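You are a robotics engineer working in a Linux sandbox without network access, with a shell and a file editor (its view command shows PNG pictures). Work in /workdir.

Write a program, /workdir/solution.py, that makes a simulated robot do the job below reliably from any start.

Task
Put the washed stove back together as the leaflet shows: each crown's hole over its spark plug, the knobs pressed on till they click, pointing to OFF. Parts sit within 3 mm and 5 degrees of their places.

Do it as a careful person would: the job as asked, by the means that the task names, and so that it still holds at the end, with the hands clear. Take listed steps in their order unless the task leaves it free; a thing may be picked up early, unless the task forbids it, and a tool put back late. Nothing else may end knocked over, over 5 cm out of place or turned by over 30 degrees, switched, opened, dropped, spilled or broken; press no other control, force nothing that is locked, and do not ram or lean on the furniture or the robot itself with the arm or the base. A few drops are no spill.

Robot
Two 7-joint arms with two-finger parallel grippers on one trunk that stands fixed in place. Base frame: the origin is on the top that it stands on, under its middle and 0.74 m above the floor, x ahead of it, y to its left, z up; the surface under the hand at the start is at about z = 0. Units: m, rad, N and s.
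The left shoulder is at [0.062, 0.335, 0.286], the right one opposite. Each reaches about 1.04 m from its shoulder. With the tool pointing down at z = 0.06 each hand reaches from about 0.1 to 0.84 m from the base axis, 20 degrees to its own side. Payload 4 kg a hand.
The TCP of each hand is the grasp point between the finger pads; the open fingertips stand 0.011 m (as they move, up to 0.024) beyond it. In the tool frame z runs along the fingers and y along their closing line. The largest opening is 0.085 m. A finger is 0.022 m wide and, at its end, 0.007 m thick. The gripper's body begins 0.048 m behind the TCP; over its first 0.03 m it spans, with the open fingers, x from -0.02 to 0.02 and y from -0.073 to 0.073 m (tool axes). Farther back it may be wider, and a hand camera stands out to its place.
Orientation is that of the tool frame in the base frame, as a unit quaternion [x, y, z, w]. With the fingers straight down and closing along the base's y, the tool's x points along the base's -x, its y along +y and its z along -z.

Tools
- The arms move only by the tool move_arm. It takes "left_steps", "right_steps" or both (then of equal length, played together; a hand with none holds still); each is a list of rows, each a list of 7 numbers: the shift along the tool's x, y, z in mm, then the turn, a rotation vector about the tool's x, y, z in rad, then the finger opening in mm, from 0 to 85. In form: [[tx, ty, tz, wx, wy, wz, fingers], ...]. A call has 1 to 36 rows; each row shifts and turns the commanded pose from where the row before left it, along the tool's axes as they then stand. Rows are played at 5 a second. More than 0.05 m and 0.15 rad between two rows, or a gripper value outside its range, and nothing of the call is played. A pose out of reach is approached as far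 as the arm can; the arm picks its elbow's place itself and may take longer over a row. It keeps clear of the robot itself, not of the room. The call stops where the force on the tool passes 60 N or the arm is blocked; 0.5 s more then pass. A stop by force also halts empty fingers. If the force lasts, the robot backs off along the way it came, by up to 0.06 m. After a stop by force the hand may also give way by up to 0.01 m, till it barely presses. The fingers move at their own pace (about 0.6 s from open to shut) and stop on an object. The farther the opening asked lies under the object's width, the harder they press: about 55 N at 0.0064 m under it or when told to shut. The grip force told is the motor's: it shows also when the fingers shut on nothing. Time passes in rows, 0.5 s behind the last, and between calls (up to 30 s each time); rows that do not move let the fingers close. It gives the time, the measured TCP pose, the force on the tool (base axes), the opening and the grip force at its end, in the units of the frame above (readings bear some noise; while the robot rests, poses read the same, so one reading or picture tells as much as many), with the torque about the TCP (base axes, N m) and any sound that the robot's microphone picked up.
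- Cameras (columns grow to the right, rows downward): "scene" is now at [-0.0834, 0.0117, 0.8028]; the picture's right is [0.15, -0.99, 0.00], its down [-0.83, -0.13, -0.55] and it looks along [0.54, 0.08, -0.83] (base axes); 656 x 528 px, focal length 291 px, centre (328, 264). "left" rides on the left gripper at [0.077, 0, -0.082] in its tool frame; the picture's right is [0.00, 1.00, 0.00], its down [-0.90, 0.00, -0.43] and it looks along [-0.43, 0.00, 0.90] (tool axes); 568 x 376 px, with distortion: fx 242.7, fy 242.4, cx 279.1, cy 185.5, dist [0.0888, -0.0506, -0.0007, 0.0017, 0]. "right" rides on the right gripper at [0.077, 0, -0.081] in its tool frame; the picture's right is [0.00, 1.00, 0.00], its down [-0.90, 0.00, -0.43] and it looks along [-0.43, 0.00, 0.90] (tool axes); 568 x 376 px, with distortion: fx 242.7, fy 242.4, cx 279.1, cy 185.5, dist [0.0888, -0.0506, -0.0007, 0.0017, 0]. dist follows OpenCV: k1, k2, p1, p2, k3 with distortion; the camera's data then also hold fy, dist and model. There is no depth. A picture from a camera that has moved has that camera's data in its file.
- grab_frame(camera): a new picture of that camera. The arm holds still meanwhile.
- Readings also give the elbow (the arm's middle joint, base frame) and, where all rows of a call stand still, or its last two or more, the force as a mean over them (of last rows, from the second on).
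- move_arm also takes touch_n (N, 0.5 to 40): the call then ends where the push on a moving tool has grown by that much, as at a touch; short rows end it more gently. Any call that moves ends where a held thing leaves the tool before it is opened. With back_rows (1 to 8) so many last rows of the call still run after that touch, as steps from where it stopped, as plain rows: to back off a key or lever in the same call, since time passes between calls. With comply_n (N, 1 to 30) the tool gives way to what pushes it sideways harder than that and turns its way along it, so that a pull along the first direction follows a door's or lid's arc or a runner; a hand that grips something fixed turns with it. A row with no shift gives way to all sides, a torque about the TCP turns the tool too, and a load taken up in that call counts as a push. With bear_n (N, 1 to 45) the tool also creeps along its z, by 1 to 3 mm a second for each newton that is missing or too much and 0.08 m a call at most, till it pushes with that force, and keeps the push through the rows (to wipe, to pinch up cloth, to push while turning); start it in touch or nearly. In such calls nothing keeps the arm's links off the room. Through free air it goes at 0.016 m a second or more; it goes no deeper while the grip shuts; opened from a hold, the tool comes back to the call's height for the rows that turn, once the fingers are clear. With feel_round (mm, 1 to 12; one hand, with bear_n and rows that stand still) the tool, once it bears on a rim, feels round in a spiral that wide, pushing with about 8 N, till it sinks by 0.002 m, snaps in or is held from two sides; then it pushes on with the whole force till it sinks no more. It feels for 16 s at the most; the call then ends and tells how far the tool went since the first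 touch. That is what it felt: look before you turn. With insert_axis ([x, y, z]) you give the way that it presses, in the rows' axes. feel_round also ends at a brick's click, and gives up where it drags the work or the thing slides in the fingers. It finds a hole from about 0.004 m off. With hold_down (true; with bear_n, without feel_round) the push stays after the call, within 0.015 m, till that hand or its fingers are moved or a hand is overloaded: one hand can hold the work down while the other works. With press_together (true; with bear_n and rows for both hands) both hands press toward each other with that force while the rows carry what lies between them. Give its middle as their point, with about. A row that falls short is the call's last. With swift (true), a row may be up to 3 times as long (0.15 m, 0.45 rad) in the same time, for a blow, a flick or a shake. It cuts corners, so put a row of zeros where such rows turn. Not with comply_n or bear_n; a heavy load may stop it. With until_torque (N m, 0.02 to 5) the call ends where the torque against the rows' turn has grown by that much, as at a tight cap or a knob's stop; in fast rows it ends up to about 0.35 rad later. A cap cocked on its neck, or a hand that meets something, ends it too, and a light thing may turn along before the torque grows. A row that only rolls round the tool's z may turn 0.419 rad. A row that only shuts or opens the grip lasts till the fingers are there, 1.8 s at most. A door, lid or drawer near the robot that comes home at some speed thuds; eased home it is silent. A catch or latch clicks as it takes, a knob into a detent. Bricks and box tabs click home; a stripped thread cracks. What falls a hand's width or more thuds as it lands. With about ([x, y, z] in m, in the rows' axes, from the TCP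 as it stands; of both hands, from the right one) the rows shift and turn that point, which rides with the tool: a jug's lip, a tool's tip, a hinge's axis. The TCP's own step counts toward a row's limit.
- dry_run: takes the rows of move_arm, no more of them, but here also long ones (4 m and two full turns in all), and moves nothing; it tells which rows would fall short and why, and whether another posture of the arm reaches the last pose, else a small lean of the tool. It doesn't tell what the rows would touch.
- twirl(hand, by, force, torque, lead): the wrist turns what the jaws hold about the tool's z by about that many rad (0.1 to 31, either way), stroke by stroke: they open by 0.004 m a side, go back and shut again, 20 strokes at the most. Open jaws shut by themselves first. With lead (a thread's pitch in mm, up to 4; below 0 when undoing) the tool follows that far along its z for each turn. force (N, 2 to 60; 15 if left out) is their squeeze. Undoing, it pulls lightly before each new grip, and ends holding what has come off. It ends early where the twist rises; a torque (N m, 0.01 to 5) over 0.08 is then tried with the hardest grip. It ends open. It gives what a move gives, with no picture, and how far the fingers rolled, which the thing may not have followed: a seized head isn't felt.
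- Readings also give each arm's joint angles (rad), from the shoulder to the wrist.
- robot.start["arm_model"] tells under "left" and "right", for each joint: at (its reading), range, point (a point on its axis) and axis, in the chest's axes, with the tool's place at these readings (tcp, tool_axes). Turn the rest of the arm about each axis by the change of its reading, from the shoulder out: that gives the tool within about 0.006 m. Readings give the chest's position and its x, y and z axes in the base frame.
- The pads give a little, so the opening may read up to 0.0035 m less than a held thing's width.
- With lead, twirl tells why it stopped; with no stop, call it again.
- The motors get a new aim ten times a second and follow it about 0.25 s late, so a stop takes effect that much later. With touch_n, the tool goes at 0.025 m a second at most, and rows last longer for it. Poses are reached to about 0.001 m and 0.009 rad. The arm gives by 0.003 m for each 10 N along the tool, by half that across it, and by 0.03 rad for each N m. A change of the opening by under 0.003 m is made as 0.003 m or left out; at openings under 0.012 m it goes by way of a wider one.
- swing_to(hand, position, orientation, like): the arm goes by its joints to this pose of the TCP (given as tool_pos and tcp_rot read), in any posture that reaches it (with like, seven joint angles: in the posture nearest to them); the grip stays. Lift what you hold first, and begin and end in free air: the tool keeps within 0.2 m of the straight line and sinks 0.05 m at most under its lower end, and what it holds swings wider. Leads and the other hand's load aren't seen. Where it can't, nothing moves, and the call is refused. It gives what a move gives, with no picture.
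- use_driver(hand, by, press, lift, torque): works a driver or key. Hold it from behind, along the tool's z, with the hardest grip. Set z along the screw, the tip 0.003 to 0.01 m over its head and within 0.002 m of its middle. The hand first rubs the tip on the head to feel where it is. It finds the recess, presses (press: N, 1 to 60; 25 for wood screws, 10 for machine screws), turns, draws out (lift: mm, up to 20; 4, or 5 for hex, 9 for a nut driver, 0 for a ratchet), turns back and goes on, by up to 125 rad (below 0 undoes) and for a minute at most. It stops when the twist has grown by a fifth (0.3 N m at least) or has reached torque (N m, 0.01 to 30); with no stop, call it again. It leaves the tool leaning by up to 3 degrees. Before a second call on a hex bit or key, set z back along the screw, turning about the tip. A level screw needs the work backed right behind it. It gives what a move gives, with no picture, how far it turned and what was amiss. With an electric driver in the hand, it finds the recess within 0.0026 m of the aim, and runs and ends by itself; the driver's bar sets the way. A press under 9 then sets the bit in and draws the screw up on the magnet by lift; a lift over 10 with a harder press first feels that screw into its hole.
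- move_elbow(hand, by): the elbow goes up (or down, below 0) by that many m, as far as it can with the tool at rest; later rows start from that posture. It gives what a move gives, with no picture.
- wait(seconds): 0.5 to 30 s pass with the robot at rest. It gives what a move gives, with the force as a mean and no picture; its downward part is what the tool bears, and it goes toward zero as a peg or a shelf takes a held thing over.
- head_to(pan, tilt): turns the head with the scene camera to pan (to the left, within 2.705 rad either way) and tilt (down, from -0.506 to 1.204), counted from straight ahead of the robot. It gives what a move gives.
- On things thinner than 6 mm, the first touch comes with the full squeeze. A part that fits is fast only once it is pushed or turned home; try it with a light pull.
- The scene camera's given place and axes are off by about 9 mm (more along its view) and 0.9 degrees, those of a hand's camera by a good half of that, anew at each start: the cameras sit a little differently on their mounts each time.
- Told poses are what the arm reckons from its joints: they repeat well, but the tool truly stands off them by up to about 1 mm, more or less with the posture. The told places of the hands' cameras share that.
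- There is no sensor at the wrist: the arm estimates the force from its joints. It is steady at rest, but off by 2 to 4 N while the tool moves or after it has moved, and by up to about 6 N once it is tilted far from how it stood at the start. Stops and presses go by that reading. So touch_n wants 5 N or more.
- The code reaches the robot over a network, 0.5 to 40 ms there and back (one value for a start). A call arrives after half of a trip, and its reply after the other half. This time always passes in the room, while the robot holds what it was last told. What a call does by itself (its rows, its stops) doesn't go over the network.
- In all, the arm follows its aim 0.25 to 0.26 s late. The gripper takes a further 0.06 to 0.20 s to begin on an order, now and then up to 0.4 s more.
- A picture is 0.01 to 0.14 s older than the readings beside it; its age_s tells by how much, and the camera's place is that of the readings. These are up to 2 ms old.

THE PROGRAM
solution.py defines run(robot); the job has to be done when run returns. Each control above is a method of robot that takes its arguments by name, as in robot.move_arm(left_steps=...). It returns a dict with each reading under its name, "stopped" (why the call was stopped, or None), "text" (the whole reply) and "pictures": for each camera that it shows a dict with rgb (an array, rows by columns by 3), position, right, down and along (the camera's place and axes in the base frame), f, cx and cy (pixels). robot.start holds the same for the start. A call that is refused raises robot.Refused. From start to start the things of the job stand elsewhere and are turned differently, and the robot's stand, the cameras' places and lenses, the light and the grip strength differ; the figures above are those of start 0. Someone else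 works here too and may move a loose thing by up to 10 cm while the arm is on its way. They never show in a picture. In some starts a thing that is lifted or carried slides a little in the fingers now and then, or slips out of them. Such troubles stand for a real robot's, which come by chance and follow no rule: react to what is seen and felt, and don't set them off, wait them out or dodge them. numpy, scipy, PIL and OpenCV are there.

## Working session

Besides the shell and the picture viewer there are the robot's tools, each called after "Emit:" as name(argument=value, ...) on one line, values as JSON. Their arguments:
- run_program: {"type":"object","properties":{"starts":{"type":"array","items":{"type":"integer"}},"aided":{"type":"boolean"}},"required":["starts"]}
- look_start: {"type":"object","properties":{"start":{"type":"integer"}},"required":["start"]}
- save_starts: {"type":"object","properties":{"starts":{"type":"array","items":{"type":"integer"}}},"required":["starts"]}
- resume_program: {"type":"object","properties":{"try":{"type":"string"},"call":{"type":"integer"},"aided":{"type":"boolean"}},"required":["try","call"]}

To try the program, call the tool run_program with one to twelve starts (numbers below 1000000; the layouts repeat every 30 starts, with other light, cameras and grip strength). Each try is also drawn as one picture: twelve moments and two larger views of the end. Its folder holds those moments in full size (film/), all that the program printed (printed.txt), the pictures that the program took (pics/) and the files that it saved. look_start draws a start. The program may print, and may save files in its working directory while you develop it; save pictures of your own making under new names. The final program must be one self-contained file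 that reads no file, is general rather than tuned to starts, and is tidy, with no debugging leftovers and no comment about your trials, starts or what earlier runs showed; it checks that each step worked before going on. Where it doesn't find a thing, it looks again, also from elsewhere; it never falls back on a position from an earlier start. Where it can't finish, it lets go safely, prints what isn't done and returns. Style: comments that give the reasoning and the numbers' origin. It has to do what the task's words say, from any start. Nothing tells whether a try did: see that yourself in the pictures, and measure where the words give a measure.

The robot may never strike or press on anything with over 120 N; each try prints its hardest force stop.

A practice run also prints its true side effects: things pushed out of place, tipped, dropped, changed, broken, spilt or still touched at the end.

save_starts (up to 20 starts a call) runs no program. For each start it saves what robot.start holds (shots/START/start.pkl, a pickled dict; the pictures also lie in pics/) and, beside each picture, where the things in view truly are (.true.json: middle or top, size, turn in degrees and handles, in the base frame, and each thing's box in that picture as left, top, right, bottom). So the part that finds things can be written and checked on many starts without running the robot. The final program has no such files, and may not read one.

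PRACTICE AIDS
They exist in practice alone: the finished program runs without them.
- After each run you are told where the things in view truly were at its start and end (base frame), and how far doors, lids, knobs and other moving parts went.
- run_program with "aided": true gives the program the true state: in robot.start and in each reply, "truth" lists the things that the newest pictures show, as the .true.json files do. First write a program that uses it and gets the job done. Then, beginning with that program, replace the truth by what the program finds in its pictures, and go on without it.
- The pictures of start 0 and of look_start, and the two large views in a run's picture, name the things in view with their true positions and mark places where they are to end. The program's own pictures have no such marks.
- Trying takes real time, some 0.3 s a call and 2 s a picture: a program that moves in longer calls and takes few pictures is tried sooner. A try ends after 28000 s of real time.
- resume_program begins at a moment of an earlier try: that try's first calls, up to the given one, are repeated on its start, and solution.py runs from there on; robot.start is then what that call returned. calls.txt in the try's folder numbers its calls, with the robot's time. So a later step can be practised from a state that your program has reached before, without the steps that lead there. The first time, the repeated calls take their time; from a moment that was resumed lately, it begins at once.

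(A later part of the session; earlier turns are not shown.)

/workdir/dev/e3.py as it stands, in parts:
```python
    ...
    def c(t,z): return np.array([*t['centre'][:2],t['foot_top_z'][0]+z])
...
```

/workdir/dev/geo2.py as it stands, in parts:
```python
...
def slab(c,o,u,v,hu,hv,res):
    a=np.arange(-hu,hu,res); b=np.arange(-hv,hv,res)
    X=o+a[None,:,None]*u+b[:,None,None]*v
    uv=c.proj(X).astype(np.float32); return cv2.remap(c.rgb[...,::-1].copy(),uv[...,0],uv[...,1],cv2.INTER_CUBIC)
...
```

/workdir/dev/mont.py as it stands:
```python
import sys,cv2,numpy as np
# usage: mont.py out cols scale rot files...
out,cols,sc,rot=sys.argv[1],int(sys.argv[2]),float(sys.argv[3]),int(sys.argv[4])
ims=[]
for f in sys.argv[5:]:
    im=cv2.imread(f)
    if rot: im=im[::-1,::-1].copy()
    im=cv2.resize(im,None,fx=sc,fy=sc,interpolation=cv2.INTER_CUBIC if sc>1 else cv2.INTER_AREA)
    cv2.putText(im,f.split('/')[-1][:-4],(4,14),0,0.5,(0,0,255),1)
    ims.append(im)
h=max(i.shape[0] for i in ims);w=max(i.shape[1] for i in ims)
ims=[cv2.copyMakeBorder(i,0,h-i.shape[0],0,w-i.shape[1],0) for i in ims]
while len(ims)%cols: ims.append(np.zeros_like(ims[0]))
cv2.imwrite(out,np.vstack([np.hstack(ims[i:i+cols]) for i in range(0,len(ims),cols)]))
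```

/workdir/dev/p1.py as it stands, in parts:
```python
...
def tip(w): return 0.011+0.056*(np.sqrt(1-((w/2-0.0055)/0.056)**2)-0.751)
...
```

```bash
cd /workdir/runs/006_start0; grep -v '^          ' printed.txt | grep -v -e '^hover' -e '^open' | sed "s/stopped in row/stop/; s/the commanded pose now lies on the row's line, as far along as the tool got//; s/the force on the tool changed by as much as was asked/touch/; s/ q \[[^]]*\]//" | cut -c1-220
```

```text
===== large stove crown
down      l t14.2 at [333.3 410.7  59.1] yaw 195 err [ 0.3 -0.3 -1.3] [0.2 0.  0.1] F [1.0, 0.0, 0.9] w 0.0452 
shut      l t15.7 at [333.3 410.7  59.3] yaw 195 err [ 0.3 -0.3 -1.1] [-0.3 -0.  -0.1] F [0.6, -1.0, 0.1] w 0.0265 
lift      l t17.1 at [333.8 411.   89.3] yaw 195 err [ 0.8  0.  -1.1] [-0.2 -0.1 -0.1] F [-0.2, -1.3, -1.8] w 0.0265 
set       l t26.0 at [394.7 212.5 124.7] yaw 165 err [ 0.7 -0.3  4.8] [-0.2  0.1 -0.1] F [-1.2, 0.5, 2.2] w 0.0265 ["stop 14 (left hand): touch; "]
   above seat 0.8
   TRUTH [  1.  132.2  27.5] -50.0 0 [0.073, 0.111]
===== small stove crown
down      r t36.6 at [ 341.7 -174.3   37.1] yaw -170 err [-0.3  0.7 -0.9] [ 0.2 -0.2  0.1] F [1.4, 1.0, 1.2] w 0.0612 
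shut      r t38.1 at [ 342.4 -174.1   37.1] yaw -170 err [ 0.4  0.9 -0.9] [ 0.4 -0.2  0.1] F [0.8, 0.9, 0.9] w 0.0473 
lift      r t39.5 at [ 342.3 -173.7   67.1] yaw -170 err [ 0.3  1.3 -0.9] [ 0.4 -0.2  0.1] F [1.4, -0.2, -1.0] w 0.0473 
set       r t49.5 at [397.4  81.7 102.3] yaw -190 err [1.1 0.9 4.8] [ 0.1 -0.2  0.2] F [1.6, -0.5, 2.2] w 0.0473 ["stop 15 (right hand): touch; "]
   above seat 0.8
   TRUTH [ 0.7  1.1 19.5] 39.0 0 [0.073, 0.095]
===== medium stove crown
down      r t60.6 at [ 330.8 -295.9   35.3] yaw -219 err [-2.2  0.1 -1.1] [ 0.3  0.1 -0. ] F [2.1, -0.7, 2.3] w 0.0687 
shut      r t62.5 at [ 331.3 -296.7   36.2] yaw -219 err [-1.7 -0.7 -0.2] [ 0.   0.  -0.4] F [2.1, 0.1, 0.1] w 0.0 
lift      r t63.9 at [ 331.2 -296.6   66.2] yaw -219 err [-1.8 -0.6 -0.2] [ 0.   0.  -0.4] F [1.0, 0.0, -0.5] w 0.0 
set       r t74.5 at [398.4 -39.7  99.2] yaw -141 err [-0.   0.4  3.3] [ 0.1  0.  -0.5] F [1.7, 0.5, 1.6] w 0.0 ["stop 15 (right hand): touch; "]
   above seat -0.7
   TRUTH [ -26.8 -315.4  -44.5] -100.0 0 [0.008, 0.032]
===== stove ring
down      l t86.8 at [288.4 502.   39.6] yaw 180 err [ 0.4 -2.  -0.2] [ 0.1 -0.3 -0.1] F [-0.5, 0.1, -0.4] w 0.0303 
shut      l t88.4 at [288.9 502.4  39.8] yaw 180 err [ 0.9 -1.6  0. ] [-0.  -0.3 -0.1] F [-0.7, 0.0, 2.1] w 0.0211 
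lift      l t90.7 at [288.2 503.1  69.2] yaw 180 err [ 0.2 -0.9 -0.6] [-0.1 -0.3  0. ] F [0.8, -0.6, -3.5] w 0.0211 
set       l t100.6 at [394.3 168.  116.9] yaw 180 err [ 0.3 -1.8  7.6] [-0.2  0.  -0.1] F [0.8, -2.3, 2.4] w 0.0 ["stop 18 (left hand): touch; "]
   above seat -0.4
   TRUTH [-32.7 380.8 -52.5] -107.0 0 [0.008, 0.016]
===== centre stove cap
down      l t111.2 at [511.4 381.9  37.3] yaw 180 err [-0.6  1.9  0.4] [ 0.1 -0.1  0.2] F [0.3, 1.1, 0.1] w 0.0469 
shut      l t112.8 at [511.3 381.9  37.3] yaw 180 err [-0.7  1.9  0.4] [ 0.1 -0.1  0.2] F [0.2, 1.1, 0.2] w 0.0326 
lift      l t114.1 at [512.2 381.7  68.1] yaw 180 err [0.2 1.7 1.2] [ 0.1 -0.2  0.2] F [1.1, 0.2, -2.1] w 0.0326 
set       l t125.3 at [393.5 213.6 131.1] yaw 180 err [-0.5  0.8  8.7] [-0.  -0.1  0.3] F [0.4, -1.0, 0.5] w 0.0326 ["stop 16 (left hand): touch; "]
   above seat 0.7
   TRUTH [  0.  133.2  47.5] -95.0 0 [0.109, 0.115]
===== small stove cap
down      r t135.8 at [ 267.1 -196.6   34.3] yaw -180 err [ 0.1 -1.6  0.6] [0.  0.  0.1] F [1.2, 0.4, 1.2] w 0.0683 
shut      r t137.3 at [ 266.9 -196.9   34.1] yaw -180 err [-0.1 -1.9  0.4] [0.  0.  0.1] F [1.4, 0.3, 1.4] w 0.0537 
lift      r t138.9 at [ 266.7 -196.8   64.3] yaw -180 err [-0.3 -1.8  0.6] [0.  0.  0.1] F [0.5, -0.2, -0.8] w 0.0537 
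set       r t148.9 at [396.2  80.1 111.7] yaw -180 err [-0.1 -0.7  8.5] [0.  0.  0.1] F [0.8, -0.9, 2.5] w 0.0537 ["stop 17 (right hand): touch; "]
   above seat 0.5
   TRUTH [-0.3 -0.8 31.5] -95.0 0 [0.093, 0.099]
===== medium stove cap
down      r t159.5 at [ 264.1 -284.8   74.6] yaw -180 err [ 3.1  0.2 42.3] [-0.1  0.6 -0.1] F [-0.1, 0.1, 2.3] w 0.0745 ['right hand out of reach, approached as far as the arm can: row 2 (row 2: joint 4 at its end (1 is 
shut      r t161.2 at [ 264.1 -284.9   74.6] yaw -180 err [ 0.  -0.1  0. ] [-0.  0.  0.] F [-0.1, 0.1, 2.3] w 0.0 
lift      r t162.6 at [ 263.7 -284.1  105.2] yaw -180 err [-0.4  0.7  0.6] [-0.  0.  0.] F [0.8, -0.1, 0.4] w 0.0 
set       r t172.7 at [397.6 -39.5 105.6] yaw -180 err [-0.8  0.6  1.8] [-0.  -0.1 -0.1] F [2.5, -0.6, 1.7] w 0.0 
   above seat -6.2
   TRUTH [-141.7 -363.4  -46.5] -95.0 0 [0.015, 0.022]
===== small trivet
down      r t181.5 at [ 505.7 -203.4   76.4] yaw -154 err [-0.9  0.7  1.5] [ 0.1 -0.3  0. ] F [0.9, 0.3, 1.6] w 0.0296 
shut      r t183.0 at [ 505.8 -203.5   77.2] yaw -154 err [-0.8  0.6  2.3] [ 0.1 -0.3  0.1] F [2.1, 0.8, 2.3] w 0.0068 
lift      r t184.4 at [ 505.9 -203.7  107.7] yaw -154 err [-0.7  0.4  2.8] [ 0.1 -0.3  0. ] F [1.1, 0.7, -2.6] w 0.0068 
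set       r t193.5 at [418.5 105.9 135.2] yaw -134 err [-1.4  0.6  9.8] [ 0.  -0.4  0. ] F [0.5, -0.3, 0.4] w 0.0068 ["stop 11 (right hand): touch; "]
   above seat 3.8
   TRUTH [-0.3  1.2 30.5] -90.0 0 [0.066, 0.124]
===== medium trivet
down      r t203.7 at [ 499.1 -367.6   75.1] yaw -209 err [ 0.1 -0.2  0.2] [0.2 0.2 0.2] F [0.2, -0.1, 1.2] w 0.0303 
shut      r t205.2 at [ 499.1 -367.6   74.9] yaw -209 err [ 0.1 -0.2 -0. ] [0.2 0.2 0.1] F [0.5, -0.3, 1.4] w 0.0068 
lift      r t206.6 at [ 499.4 -367.4  105.1] yaw -209 err [ 0.4 -0.   0.2] [0. 0. 0.] F [0.6, 1.2, -2.3] w 0.0068 
set       r t215.6 at [427.3 -67.4 133.2] yaw -224 err [0.1 0.5 7.8] [0.  0.1 0.3] F [0.6, 0.3, -1.2] w 0.0068 ["stop 12 (right hand): touch; "]
   above seat 1.8
   TRUTH [   0.6 -120.9   30.5] -90.0 0 [0.066, 0.124]
===== large trivet
down      l t227.0 at [561.5 585.2  73.4] yaw 183 err [ 1.6 -0.3  0.5] [-0.   0.2 -0.4] F [-0.6, 0.5, 0.2] w 0.0296 
shut      l t228.5 at [561.3 585.9  74.6] yaw 183 err [1.4 0.4 1.7] [-0.3  0.1 -0.5] F [-1.0, 2.3, 2.3] w 0.0071 
lift      l t229.9 at [561.2 584.3 103. ] yaw 183 err [ 1.3 -1.2  0.1] [ 0.  -0.1 -0.4] F [-0.6, 0.6, -4.4] w 0.0068 
set       l t238.8 at [428.  247.6 135.7] yaw 226 err [ 0.6  0.2 10.3] [-0.2  0.4 -0.1] F [0.6, -0.2, -2.9] w 0.0068 ["stop 9 (left hand): touch; "]
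   above seat 4.3
   TRUTH [ -0.  132.2  30.5] 0.0 0 [0.066, 0.124]
===== stove knob
down      l t249.2 at [165.8 367.5 187.5] yaw 253 err [  6.8  -2.5 152.6] [ 0. -0.  0.] F [0.8, -0.1, -1.0] w 0.0299 ['left hand out of reach, approached as far as the arm can: row 1 (row 1: joint 4 at its end (1 is at t
shut      l t250.7 at [165.8 367.6 187.5] yaw 253 err [0.  0.1 0. ] [ 0. -0.  0.] F [0.7, -0.2, -1.0] w 0.0 
lift      l t252.1 at [165.9 367.7 217.6] yaw 253 err [0.1 0.2 0.1] [ 0.1 -0.1 -0. ] F [0.1, -0.8, 0.2] w 0.0 
set       l t262.5 at [266.6 210.2 103.7] yaw 261 err [ 0.6 -0.4  4.3] [0.  0.2 0. ] F [0.3, -1.2, 1.9] w 0.0 ["stop 14 (left hand): touch; "]
   above seat 2.3
press     l t265.2 at [266.6 210.2 103.6] yaw 261 err [ 0.   0.  -0.1] [ 0.1 -0.2 -0. ] F [-3.5, -0.3, 28.2] w 0.0 
   above seat 2.2
   TRUTH [-232.2  293.3  -50.5] 163.0 0 [0.0, 0.027]
   TRUTH [ -61.8 -483.8  -42.5] -68.0 0 [0.008, 0.035]
   TRUTH [-147.7 -476.3  -42.5] -179.0 0 [0.008, 0.035]
===== stove knob
down      r t278.1 at [ 256.  -398.1   83. ] yaw -268 err [-1.  -0.1 40.1] [ 0.2  0.3 -0.2] F [0.1, 1.3, 0.4] w 0.0296 ['right hand out of reach, approached as far as the arm can: row 1 (row 1: joint 4 at its end (1 is a
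shut      r t279.6 at [ 256.  -398.2   82.9] yaw -268 err [ 0.  -0.1 -0.1] [-0. -0.  0.] F [0.0, 1.3, 0.5] w 0.0 
lift      r t281.0 at [ 255.8 -398.2  113.1] yaw -268 err [-0.2 -0.1  0.1] [-0.1 -0.1  0. ] F [-0.1, 0.7, -0.1] w 0.0 
set       r t291.3 at [268.4  78.4 103.8] yaw -179 err [ 0.1 -0.2  4.4] [-0.3  0.   0. ] F [-0.6, 0.1, 2.4] w 0.0 ["stop 15 (right hand): touch; "]
   above seat 2.4
press     r t294.1 at [268.2  78.4 103.7] yaw -179 err [-0.2  0.  -0.1] [ 0.2 -0.3 -0. ] F [-0.9, -7.4, 29.3] w 0.0 
   above seat 2.3
   TRUTH [-232.2  293.3  -50.5] 163.0 0 [0.0, 0.027]
   TRUTH [ -61.8 -483.8  -42.5] -68.0 0 [0.008, 0.035]
   TRUTH [-147.7 -476.3  -42.5] -179.0 0 [0.008, 0.035]
===== stove knob
down      r t306.7 at [ 342.9 -404.    42.1] yaw -157 err [-0.1  0.  -0.8] [0.  0.  0.1] F [1.2, 0.5, 2.3] w 0.0299 
shut      r t308.2 at [ 342.9 -403.9   42. ] yaw -157 err [-0.1  0.1 -0.9] [0.  0.  0.1] F [1.3, 0.4, 2.3] w 0.0129 
lift      r t309.8 at [ 343.  -404.    72.2] yaw -157 err [ 0.   0.  -0.7] [0.  0.  0.1] F [1.3, 0.3, 0.0] w 0.0129 
set       r t319.9 at [270.4 -41.8 103.3] yaw -179 err [-0.   0.6  3.9] [0. 0. 0.] F [-0.8, 1.2, 2.7] w 0.0129 ["stop 15 (right hand): touch; "]
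   above seat 1.9
press     r t322.7 at [269.9 -41.4 102.2] yaw -179 err [-0.5  0.4 -1.1] [-0.1 -0.   0.1] F [-4.0, -3.2, 30.2] w 0.0129 ['heard: snap']
   above seat 0.8
   TRUTH [-232.2  293.3  -50.5] 163.0 0 [0.0, 0.027]
   TRUTH [-128.4 -119.6   17.5] -90.0 0 [0.068, 0.095]
   TRUTH [-147.7 -476.3  -42.5] -179.0 0 [0.008, 0.035]
```

View /workdir/runs/006_start0/film.png

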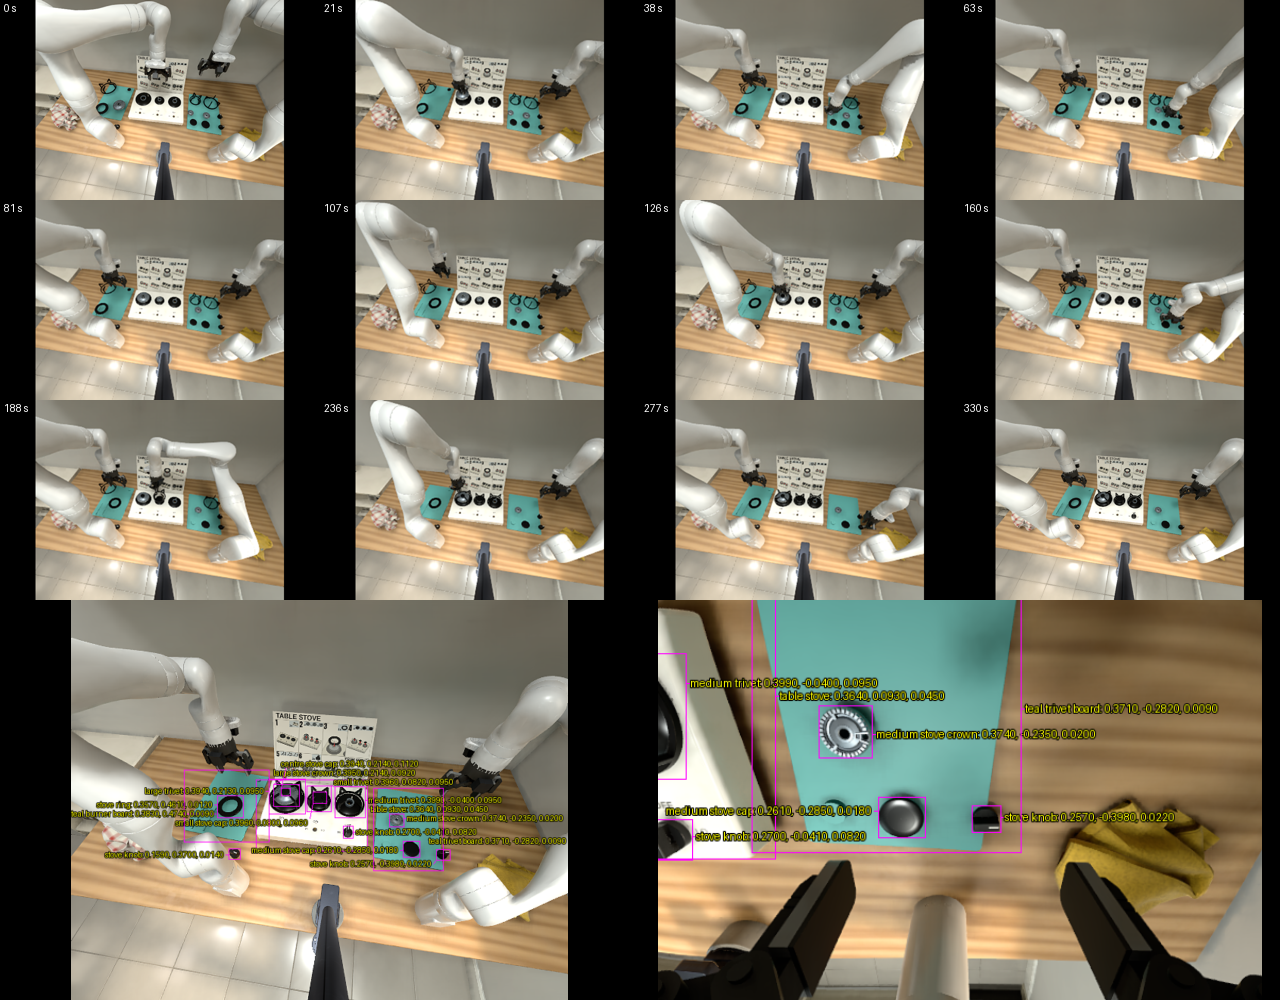

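```bash
cd /workdir; grep -A12 '===== stove ring' runs/006_start0/printed.txt | cut -c1-330 | sed -n 3,9p; ls runs/006_start0/pics/*.png | sed 's/.*pics.//;s/.png//' | tr '\n' ' '; F=($(ls runs/006_start0/pics/*.png | tail -n +4)); python3 dev/mont.py m.png 4 0.85 1 ${F[0]} ${F[2]} ${F[4]} ${F[7]} ${F[9]} ${F[11]} ${F[13]} ${F[16]} ${F[27]} ${F[28]} ${F[29]} ${F[30]} ${F[36]} ${F[38]} ${F[40]} ${F[43]} ${F[45]} ${F[47]} ${F[49]} ${F[52]}
```

```text
          l t84.7 at [288.6 502.7  79.7] yaw 180 err [ 0.6 -1.3 -0.1] [ 0.1 -0.3 -0.1] F [0.0, -0.9, -0.9] w 0.0303 q [-0.4, 0.4, 0.3, 2.3, -0.3, 0.4, 1.0] 
down      l t86.8 at [288.4 502.   39.6] yaw 180 err [ 0.4 -2.  -0.2] [ 0.1 -0.3 -0.1] F [-0.5, 0.1, -0.4] w 0.0303 q [-0.5, 0.5, 0.2, 2.4, -0.4, 0.3, 1.0] 
shut      l t88.4 at [288.9 502.4  39.8] yaw 180 err [ 0.9 -1.6  0. ] [-0.  -0.3 -0.1] F [-0.7, 0.0, 2.1] w 0.0211 q [-0.5, 0.5, 0.2, 2.4, -0.4, 0.3, 1.0] 
lift      l t90.7 at [288.2 503.1  69.2] yaw 180 err [ 0.2 -0.9 -0.6] [-0.1 -0.3  0. ] F [0.8, -0.6, -3.5] w 0.0211 q [-0.4, 0.4, 0.3, 2.4, -0.3, 0.4, 1.0] 
          l t92.1 at [286.9 502.9 190.1] yaw 180 err [-1.1 -1.1  0.1] [-0.2 -0.3 -0.1] F [0.5, -0.9, -3.2] w 0.0211 q [-0.3, 0.1, 0.4, 2.2, -0.1, 0.9, 0.7] 
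          l t93.5 at [346.9 316.2 190.3] yaw 180 err [-47.1 146.4   0.3] [ 0.3 -0.2 -0.1] F [0.7, 1.0, -0.5] w 0.0 q [0.2, 0.1, 0.1, 2.2, -0.0, 0.9, -0.0] ['heard: thud', 'stopped in row 6 (left hand): the held thing left the tool; the commanded pose is now the measured one']
hover     l t95.1 at [393.4 169.2 162.4] yaw 180 err [-0.6 -0.6  0.1] [ 0.   0.1 -0.1] F [-0.6, -1.8, -1.1] w 0.0 q [0.4, 0.3, -0.0, 2.0, 0.0, 0.8, -0.5] 
000_left 000_right 000_scene 006_left 010_left 012_left 015_left 018_left 020_left 022_left 026_left 028_left 033_right 037_right 039_right 043_right 045_right 047_right 050_right 053_right 055_right 059_right 063_right 065_right 069_right 071_right 073_right 076_right 079_right 081_right 086_left 090_left 092_left 096_left 098_left 100_left 103_left 106_left 108_left 112_left 116_left 118_left 121_left 124_left 126_left 128_left 132_left 134_left 139_right 142_right 144_right 148_right 150_right 152_right 154_right 158_right 160_right 163_right 167_right 169_right 172_right 174_right 177_right 179_right 182_right 184_right 188_right 191_right 193_right 197_right 199_right 201_right 203_right 206_right 208_right 212_right 215_right 217_right 220_right 223_right 225_right 227_right 230_right 232_right 237_left 240_left 242_left 245_left 247_left 250_left 252_left 255_left 257_left 260_left 264_left 266_left 269_left 271_left 273_left 276_left 278_left 281_left 283_left 288_right 291_right 293_right 296_right 298_right 300_right 302_right 305_right 308_right 310_right 313_right 316_right 319_right 322_right 324_right 326_right 328_right 330_right 333_right 336_right 
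```

View /workdir/m.png

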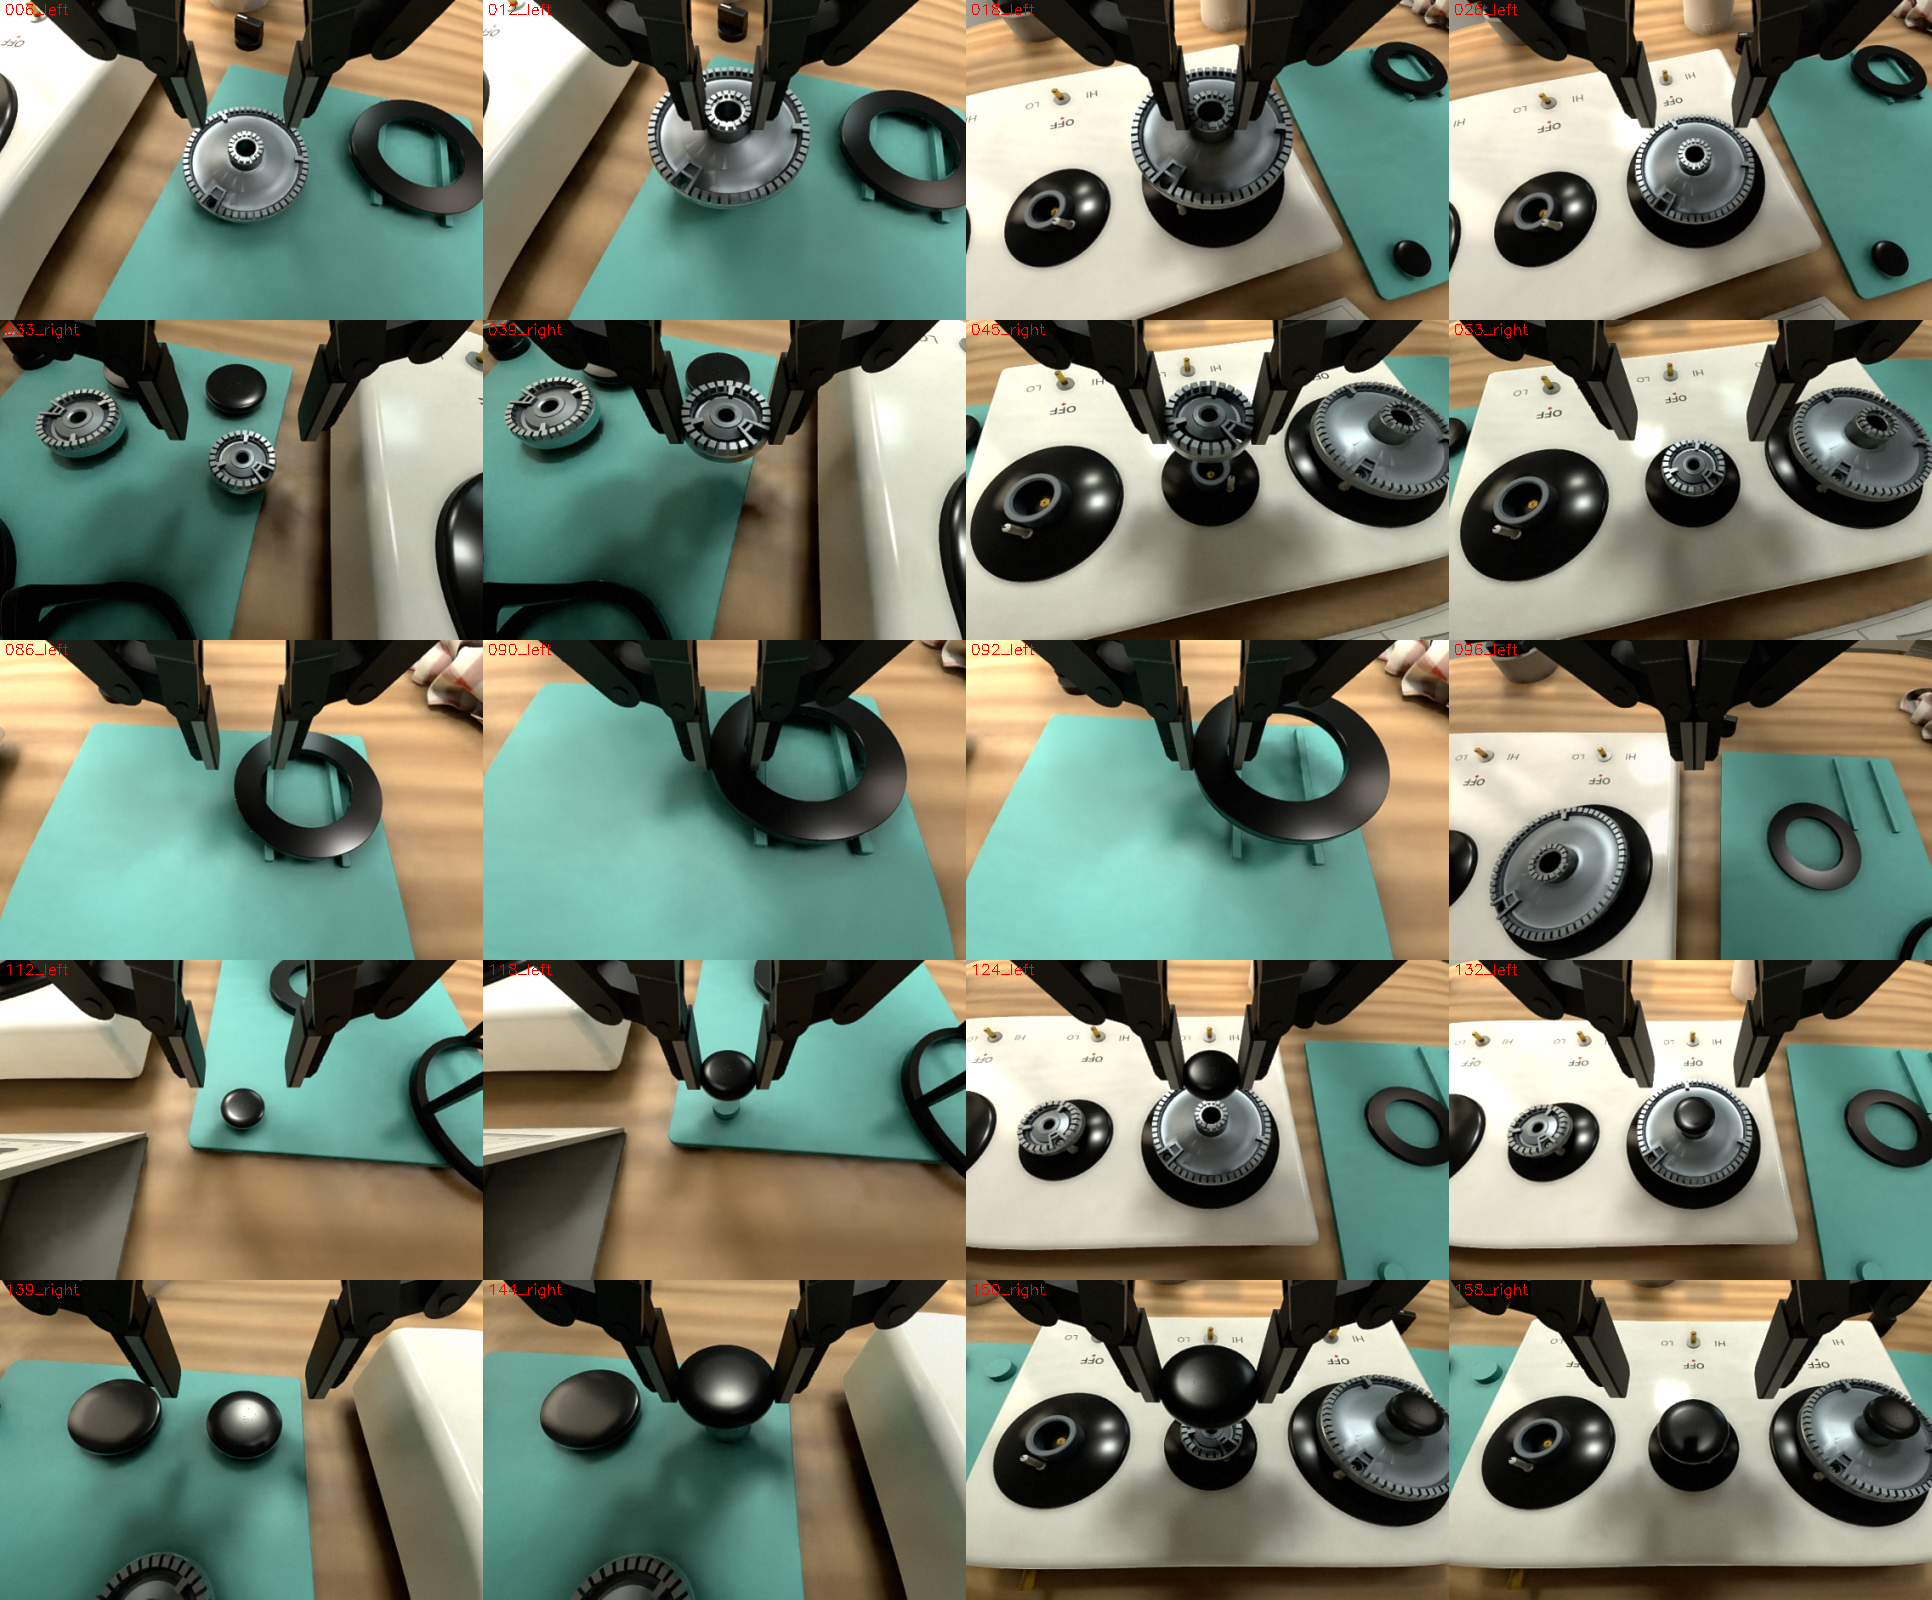

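```bash
cd /workdir; P=runs/006_start0/pics; python3 dev/mont.py m.png 4 0.85 1 $P/{188,193,199,206,212,217,223,232}_right.png $P/{237,242,247,260}_left.png $P/{313,319,324,333}_right.png; python3 - <<'E'
import cv2,numpy as np
a=cv2.imread('runs/006_start0/film/'+sorted(__import__('os').listdir('runs/006_start0/film'))[8]); print(a.shape, sorted(__import__('os').listdir('runs/006_start0/film')))
b=cv2.imread('shots/3/pics/000_scene.png')
cv2.imwrite('m2.png',cv2.resize(b[40:260,240:580],None,fx=3,fy=3,interpolation=cv2.INTER_CUBIC))
E
```

```text
(400, 640, 3) ['00_0s.png', '01_21s.png', '02_38s.png', '03_63s.png', '04_81s.png', '05_107s.png', '06_126s.png', '07_160s.png', '08_188s.png', '09_236s.png', '10_277s.png', '11_330s.png']
```

View /workdir/m.png

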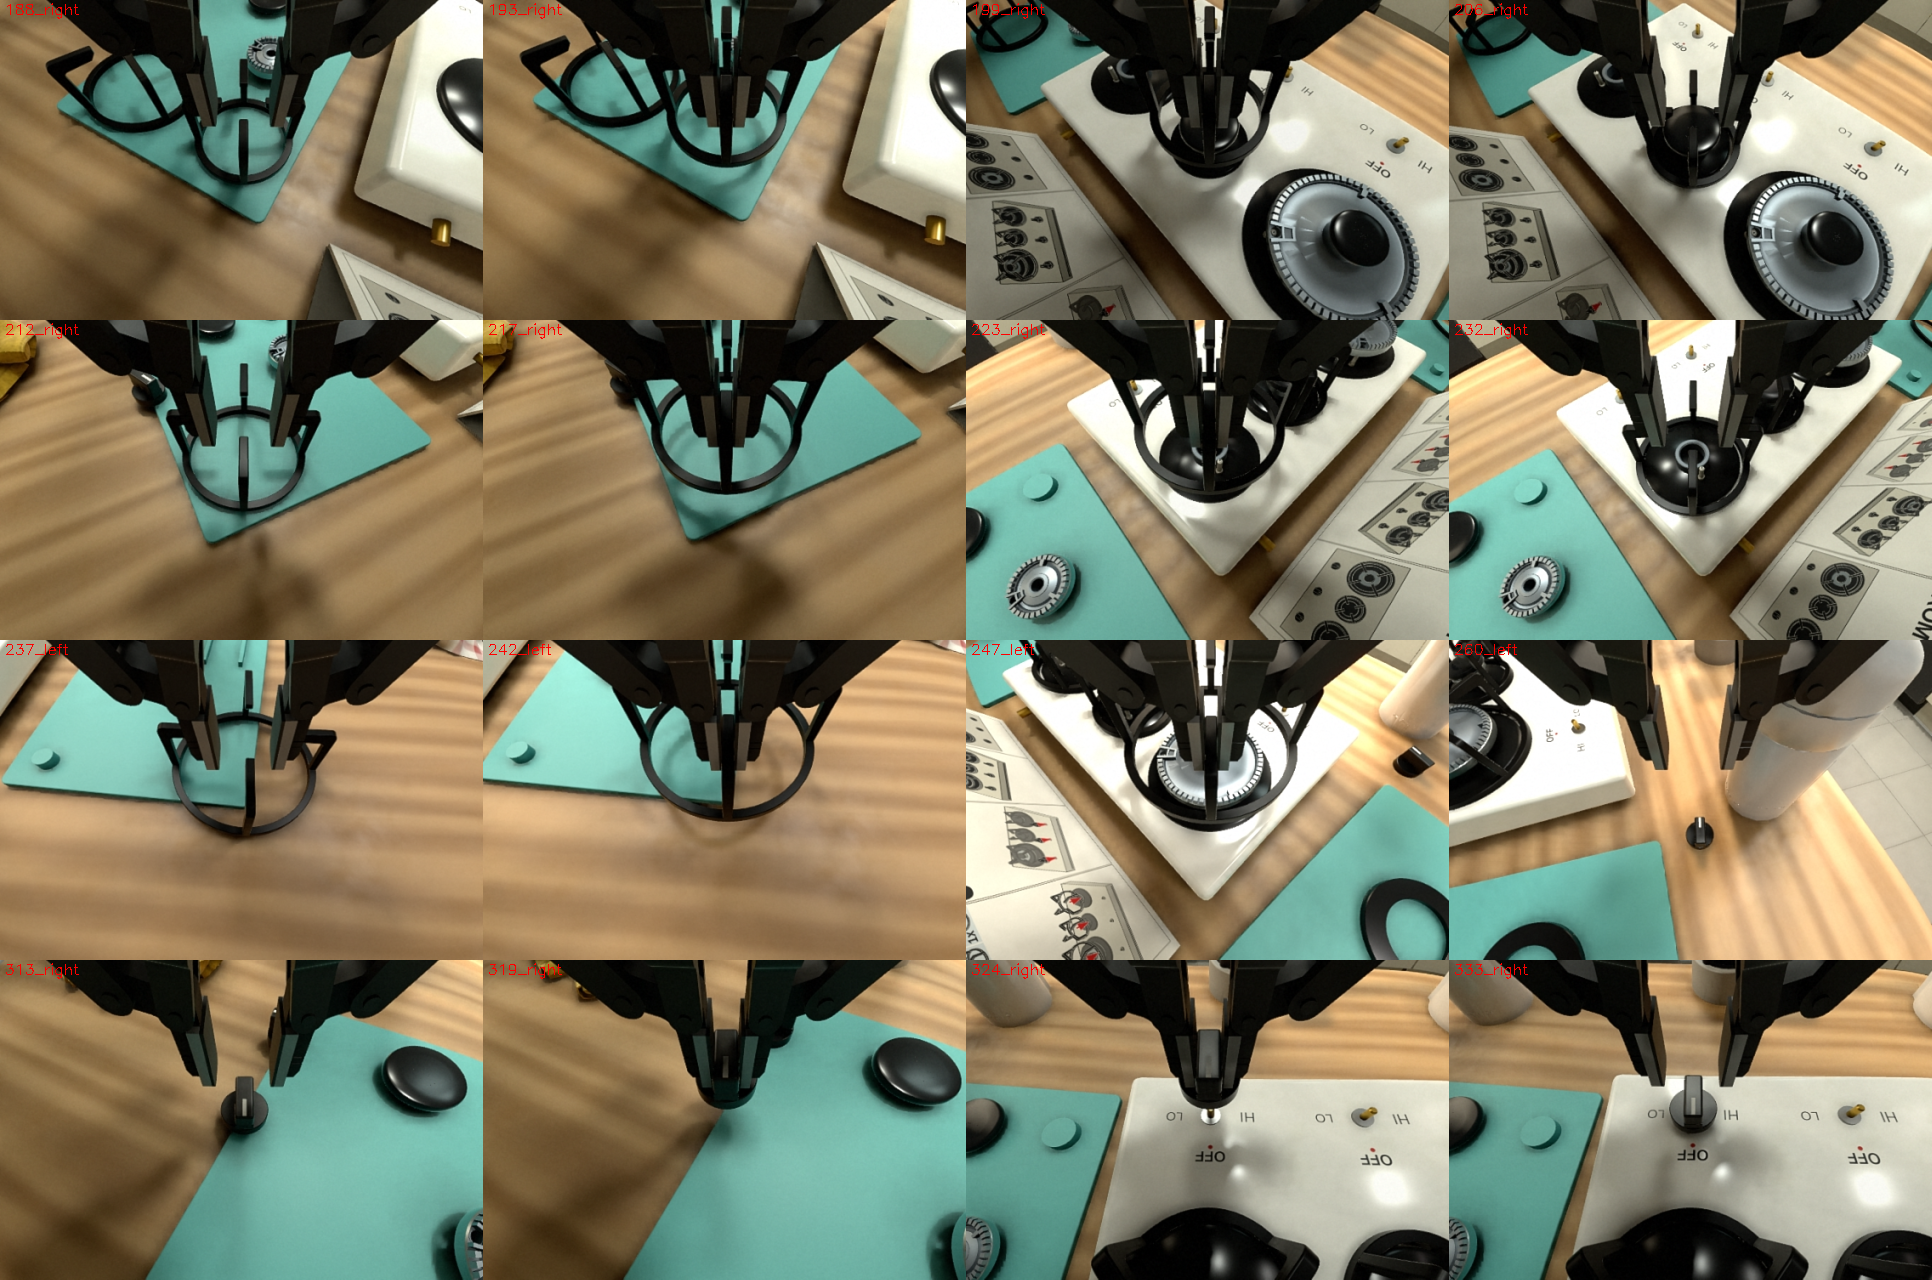

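View /workdir/m2.png

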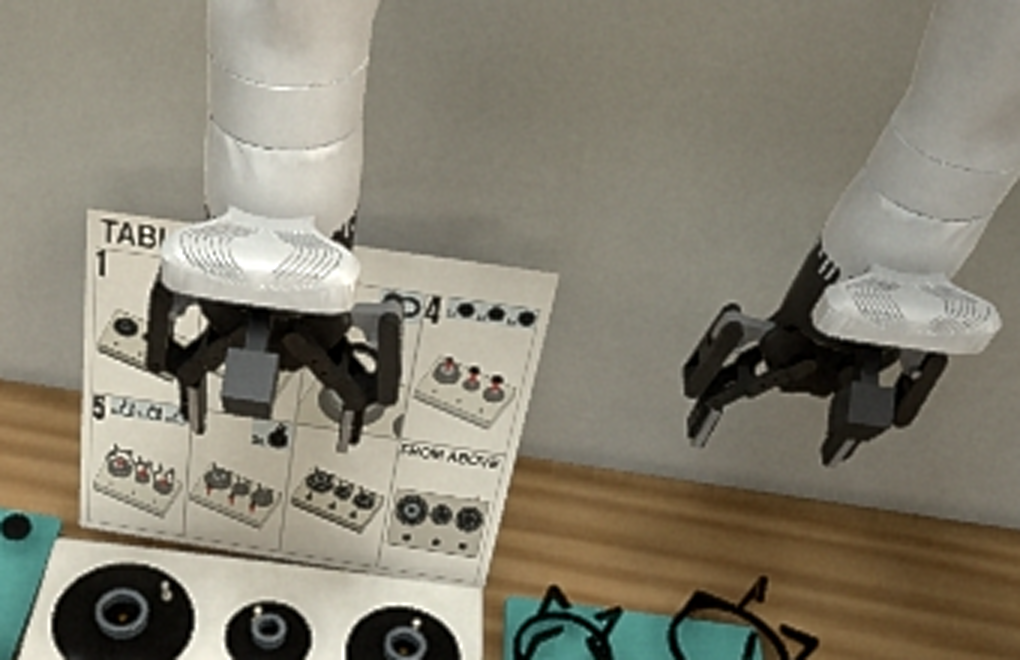

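```bash
cd /workdir
cat > dev/geo5.py <<'E'
import sys; sys.path.insert(0,'dev')
from geo2 import *
P4='runs/004_start0/pics/';P6='runs/006_start0/pics/'
def side(c,o,az,hu,z0,z1,res=0.0002,off=0):
    u=np.array([np.cos(np.radians(az)),np.sin(np.radians(az)),0]); n=np.cross([0,0,1],u); n*=np.sign(n@(c.p-o))
    im=slab(c,np.array([o[0],o[1],(z0+z1)/2+o[2]])+n*off,u,np.array([0,0,-1.]),hu,(z1-z0)/2,res)
    im=(255*(im/255.)**0.6).astype(np.uint8)
    for x in range(-70,71,10):
        px=int((x/1000+hu)/res); cv2.line(im,(px,0),(px,im.shape[0]),(0,0,255) if x==0 else (255,120,0),1)
    for z in range(0,70,10):
        py=int((z1-z/1000)/res); cv2.line(im,(0,py),(im.shape[1],py),(0,0,255) if z==0 else (255,120,0),1)
    return cv2.copyMakeBorder(im,0,360-im.shape[0],0,800-im.shape[1],0)[:360,:800]
A=np.array
ims=[side(C(160,'right'),A([0.476,-0.219,0.008]),116,0.08,-0.005,0.065,off=0.0033),side(C(172,'right'),A([0.464,-0.348,0.008]),61,0.08,-0.005,0.065,off=0.0033),
side(C(217,'left'),A([0.512,0.583,0.006]),93,0.08,-0.005,0.065,off=0.0033),side(C(177,'right'),A([0.464,-0.348,0.008]),-29,0.08,-0.005,0.065,off=0.0033),
side(C(47,'right',P4),A([0.343,-0.404,0.008]),23,0.04,-0.003,0.032,0.0001,off=0.0063),side(C(148,'right'),A([0.343,-0.404,0.008]),23,0.04,-0.003,0.032,0.0001,off=0.0063)]
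cv2.imwrite('m.png',np.vstack([np.hstack(ims[i:i+2]) for i in (0,2,4)]))
E
python3 dev/geo5.py
```

```text
(no output)
```

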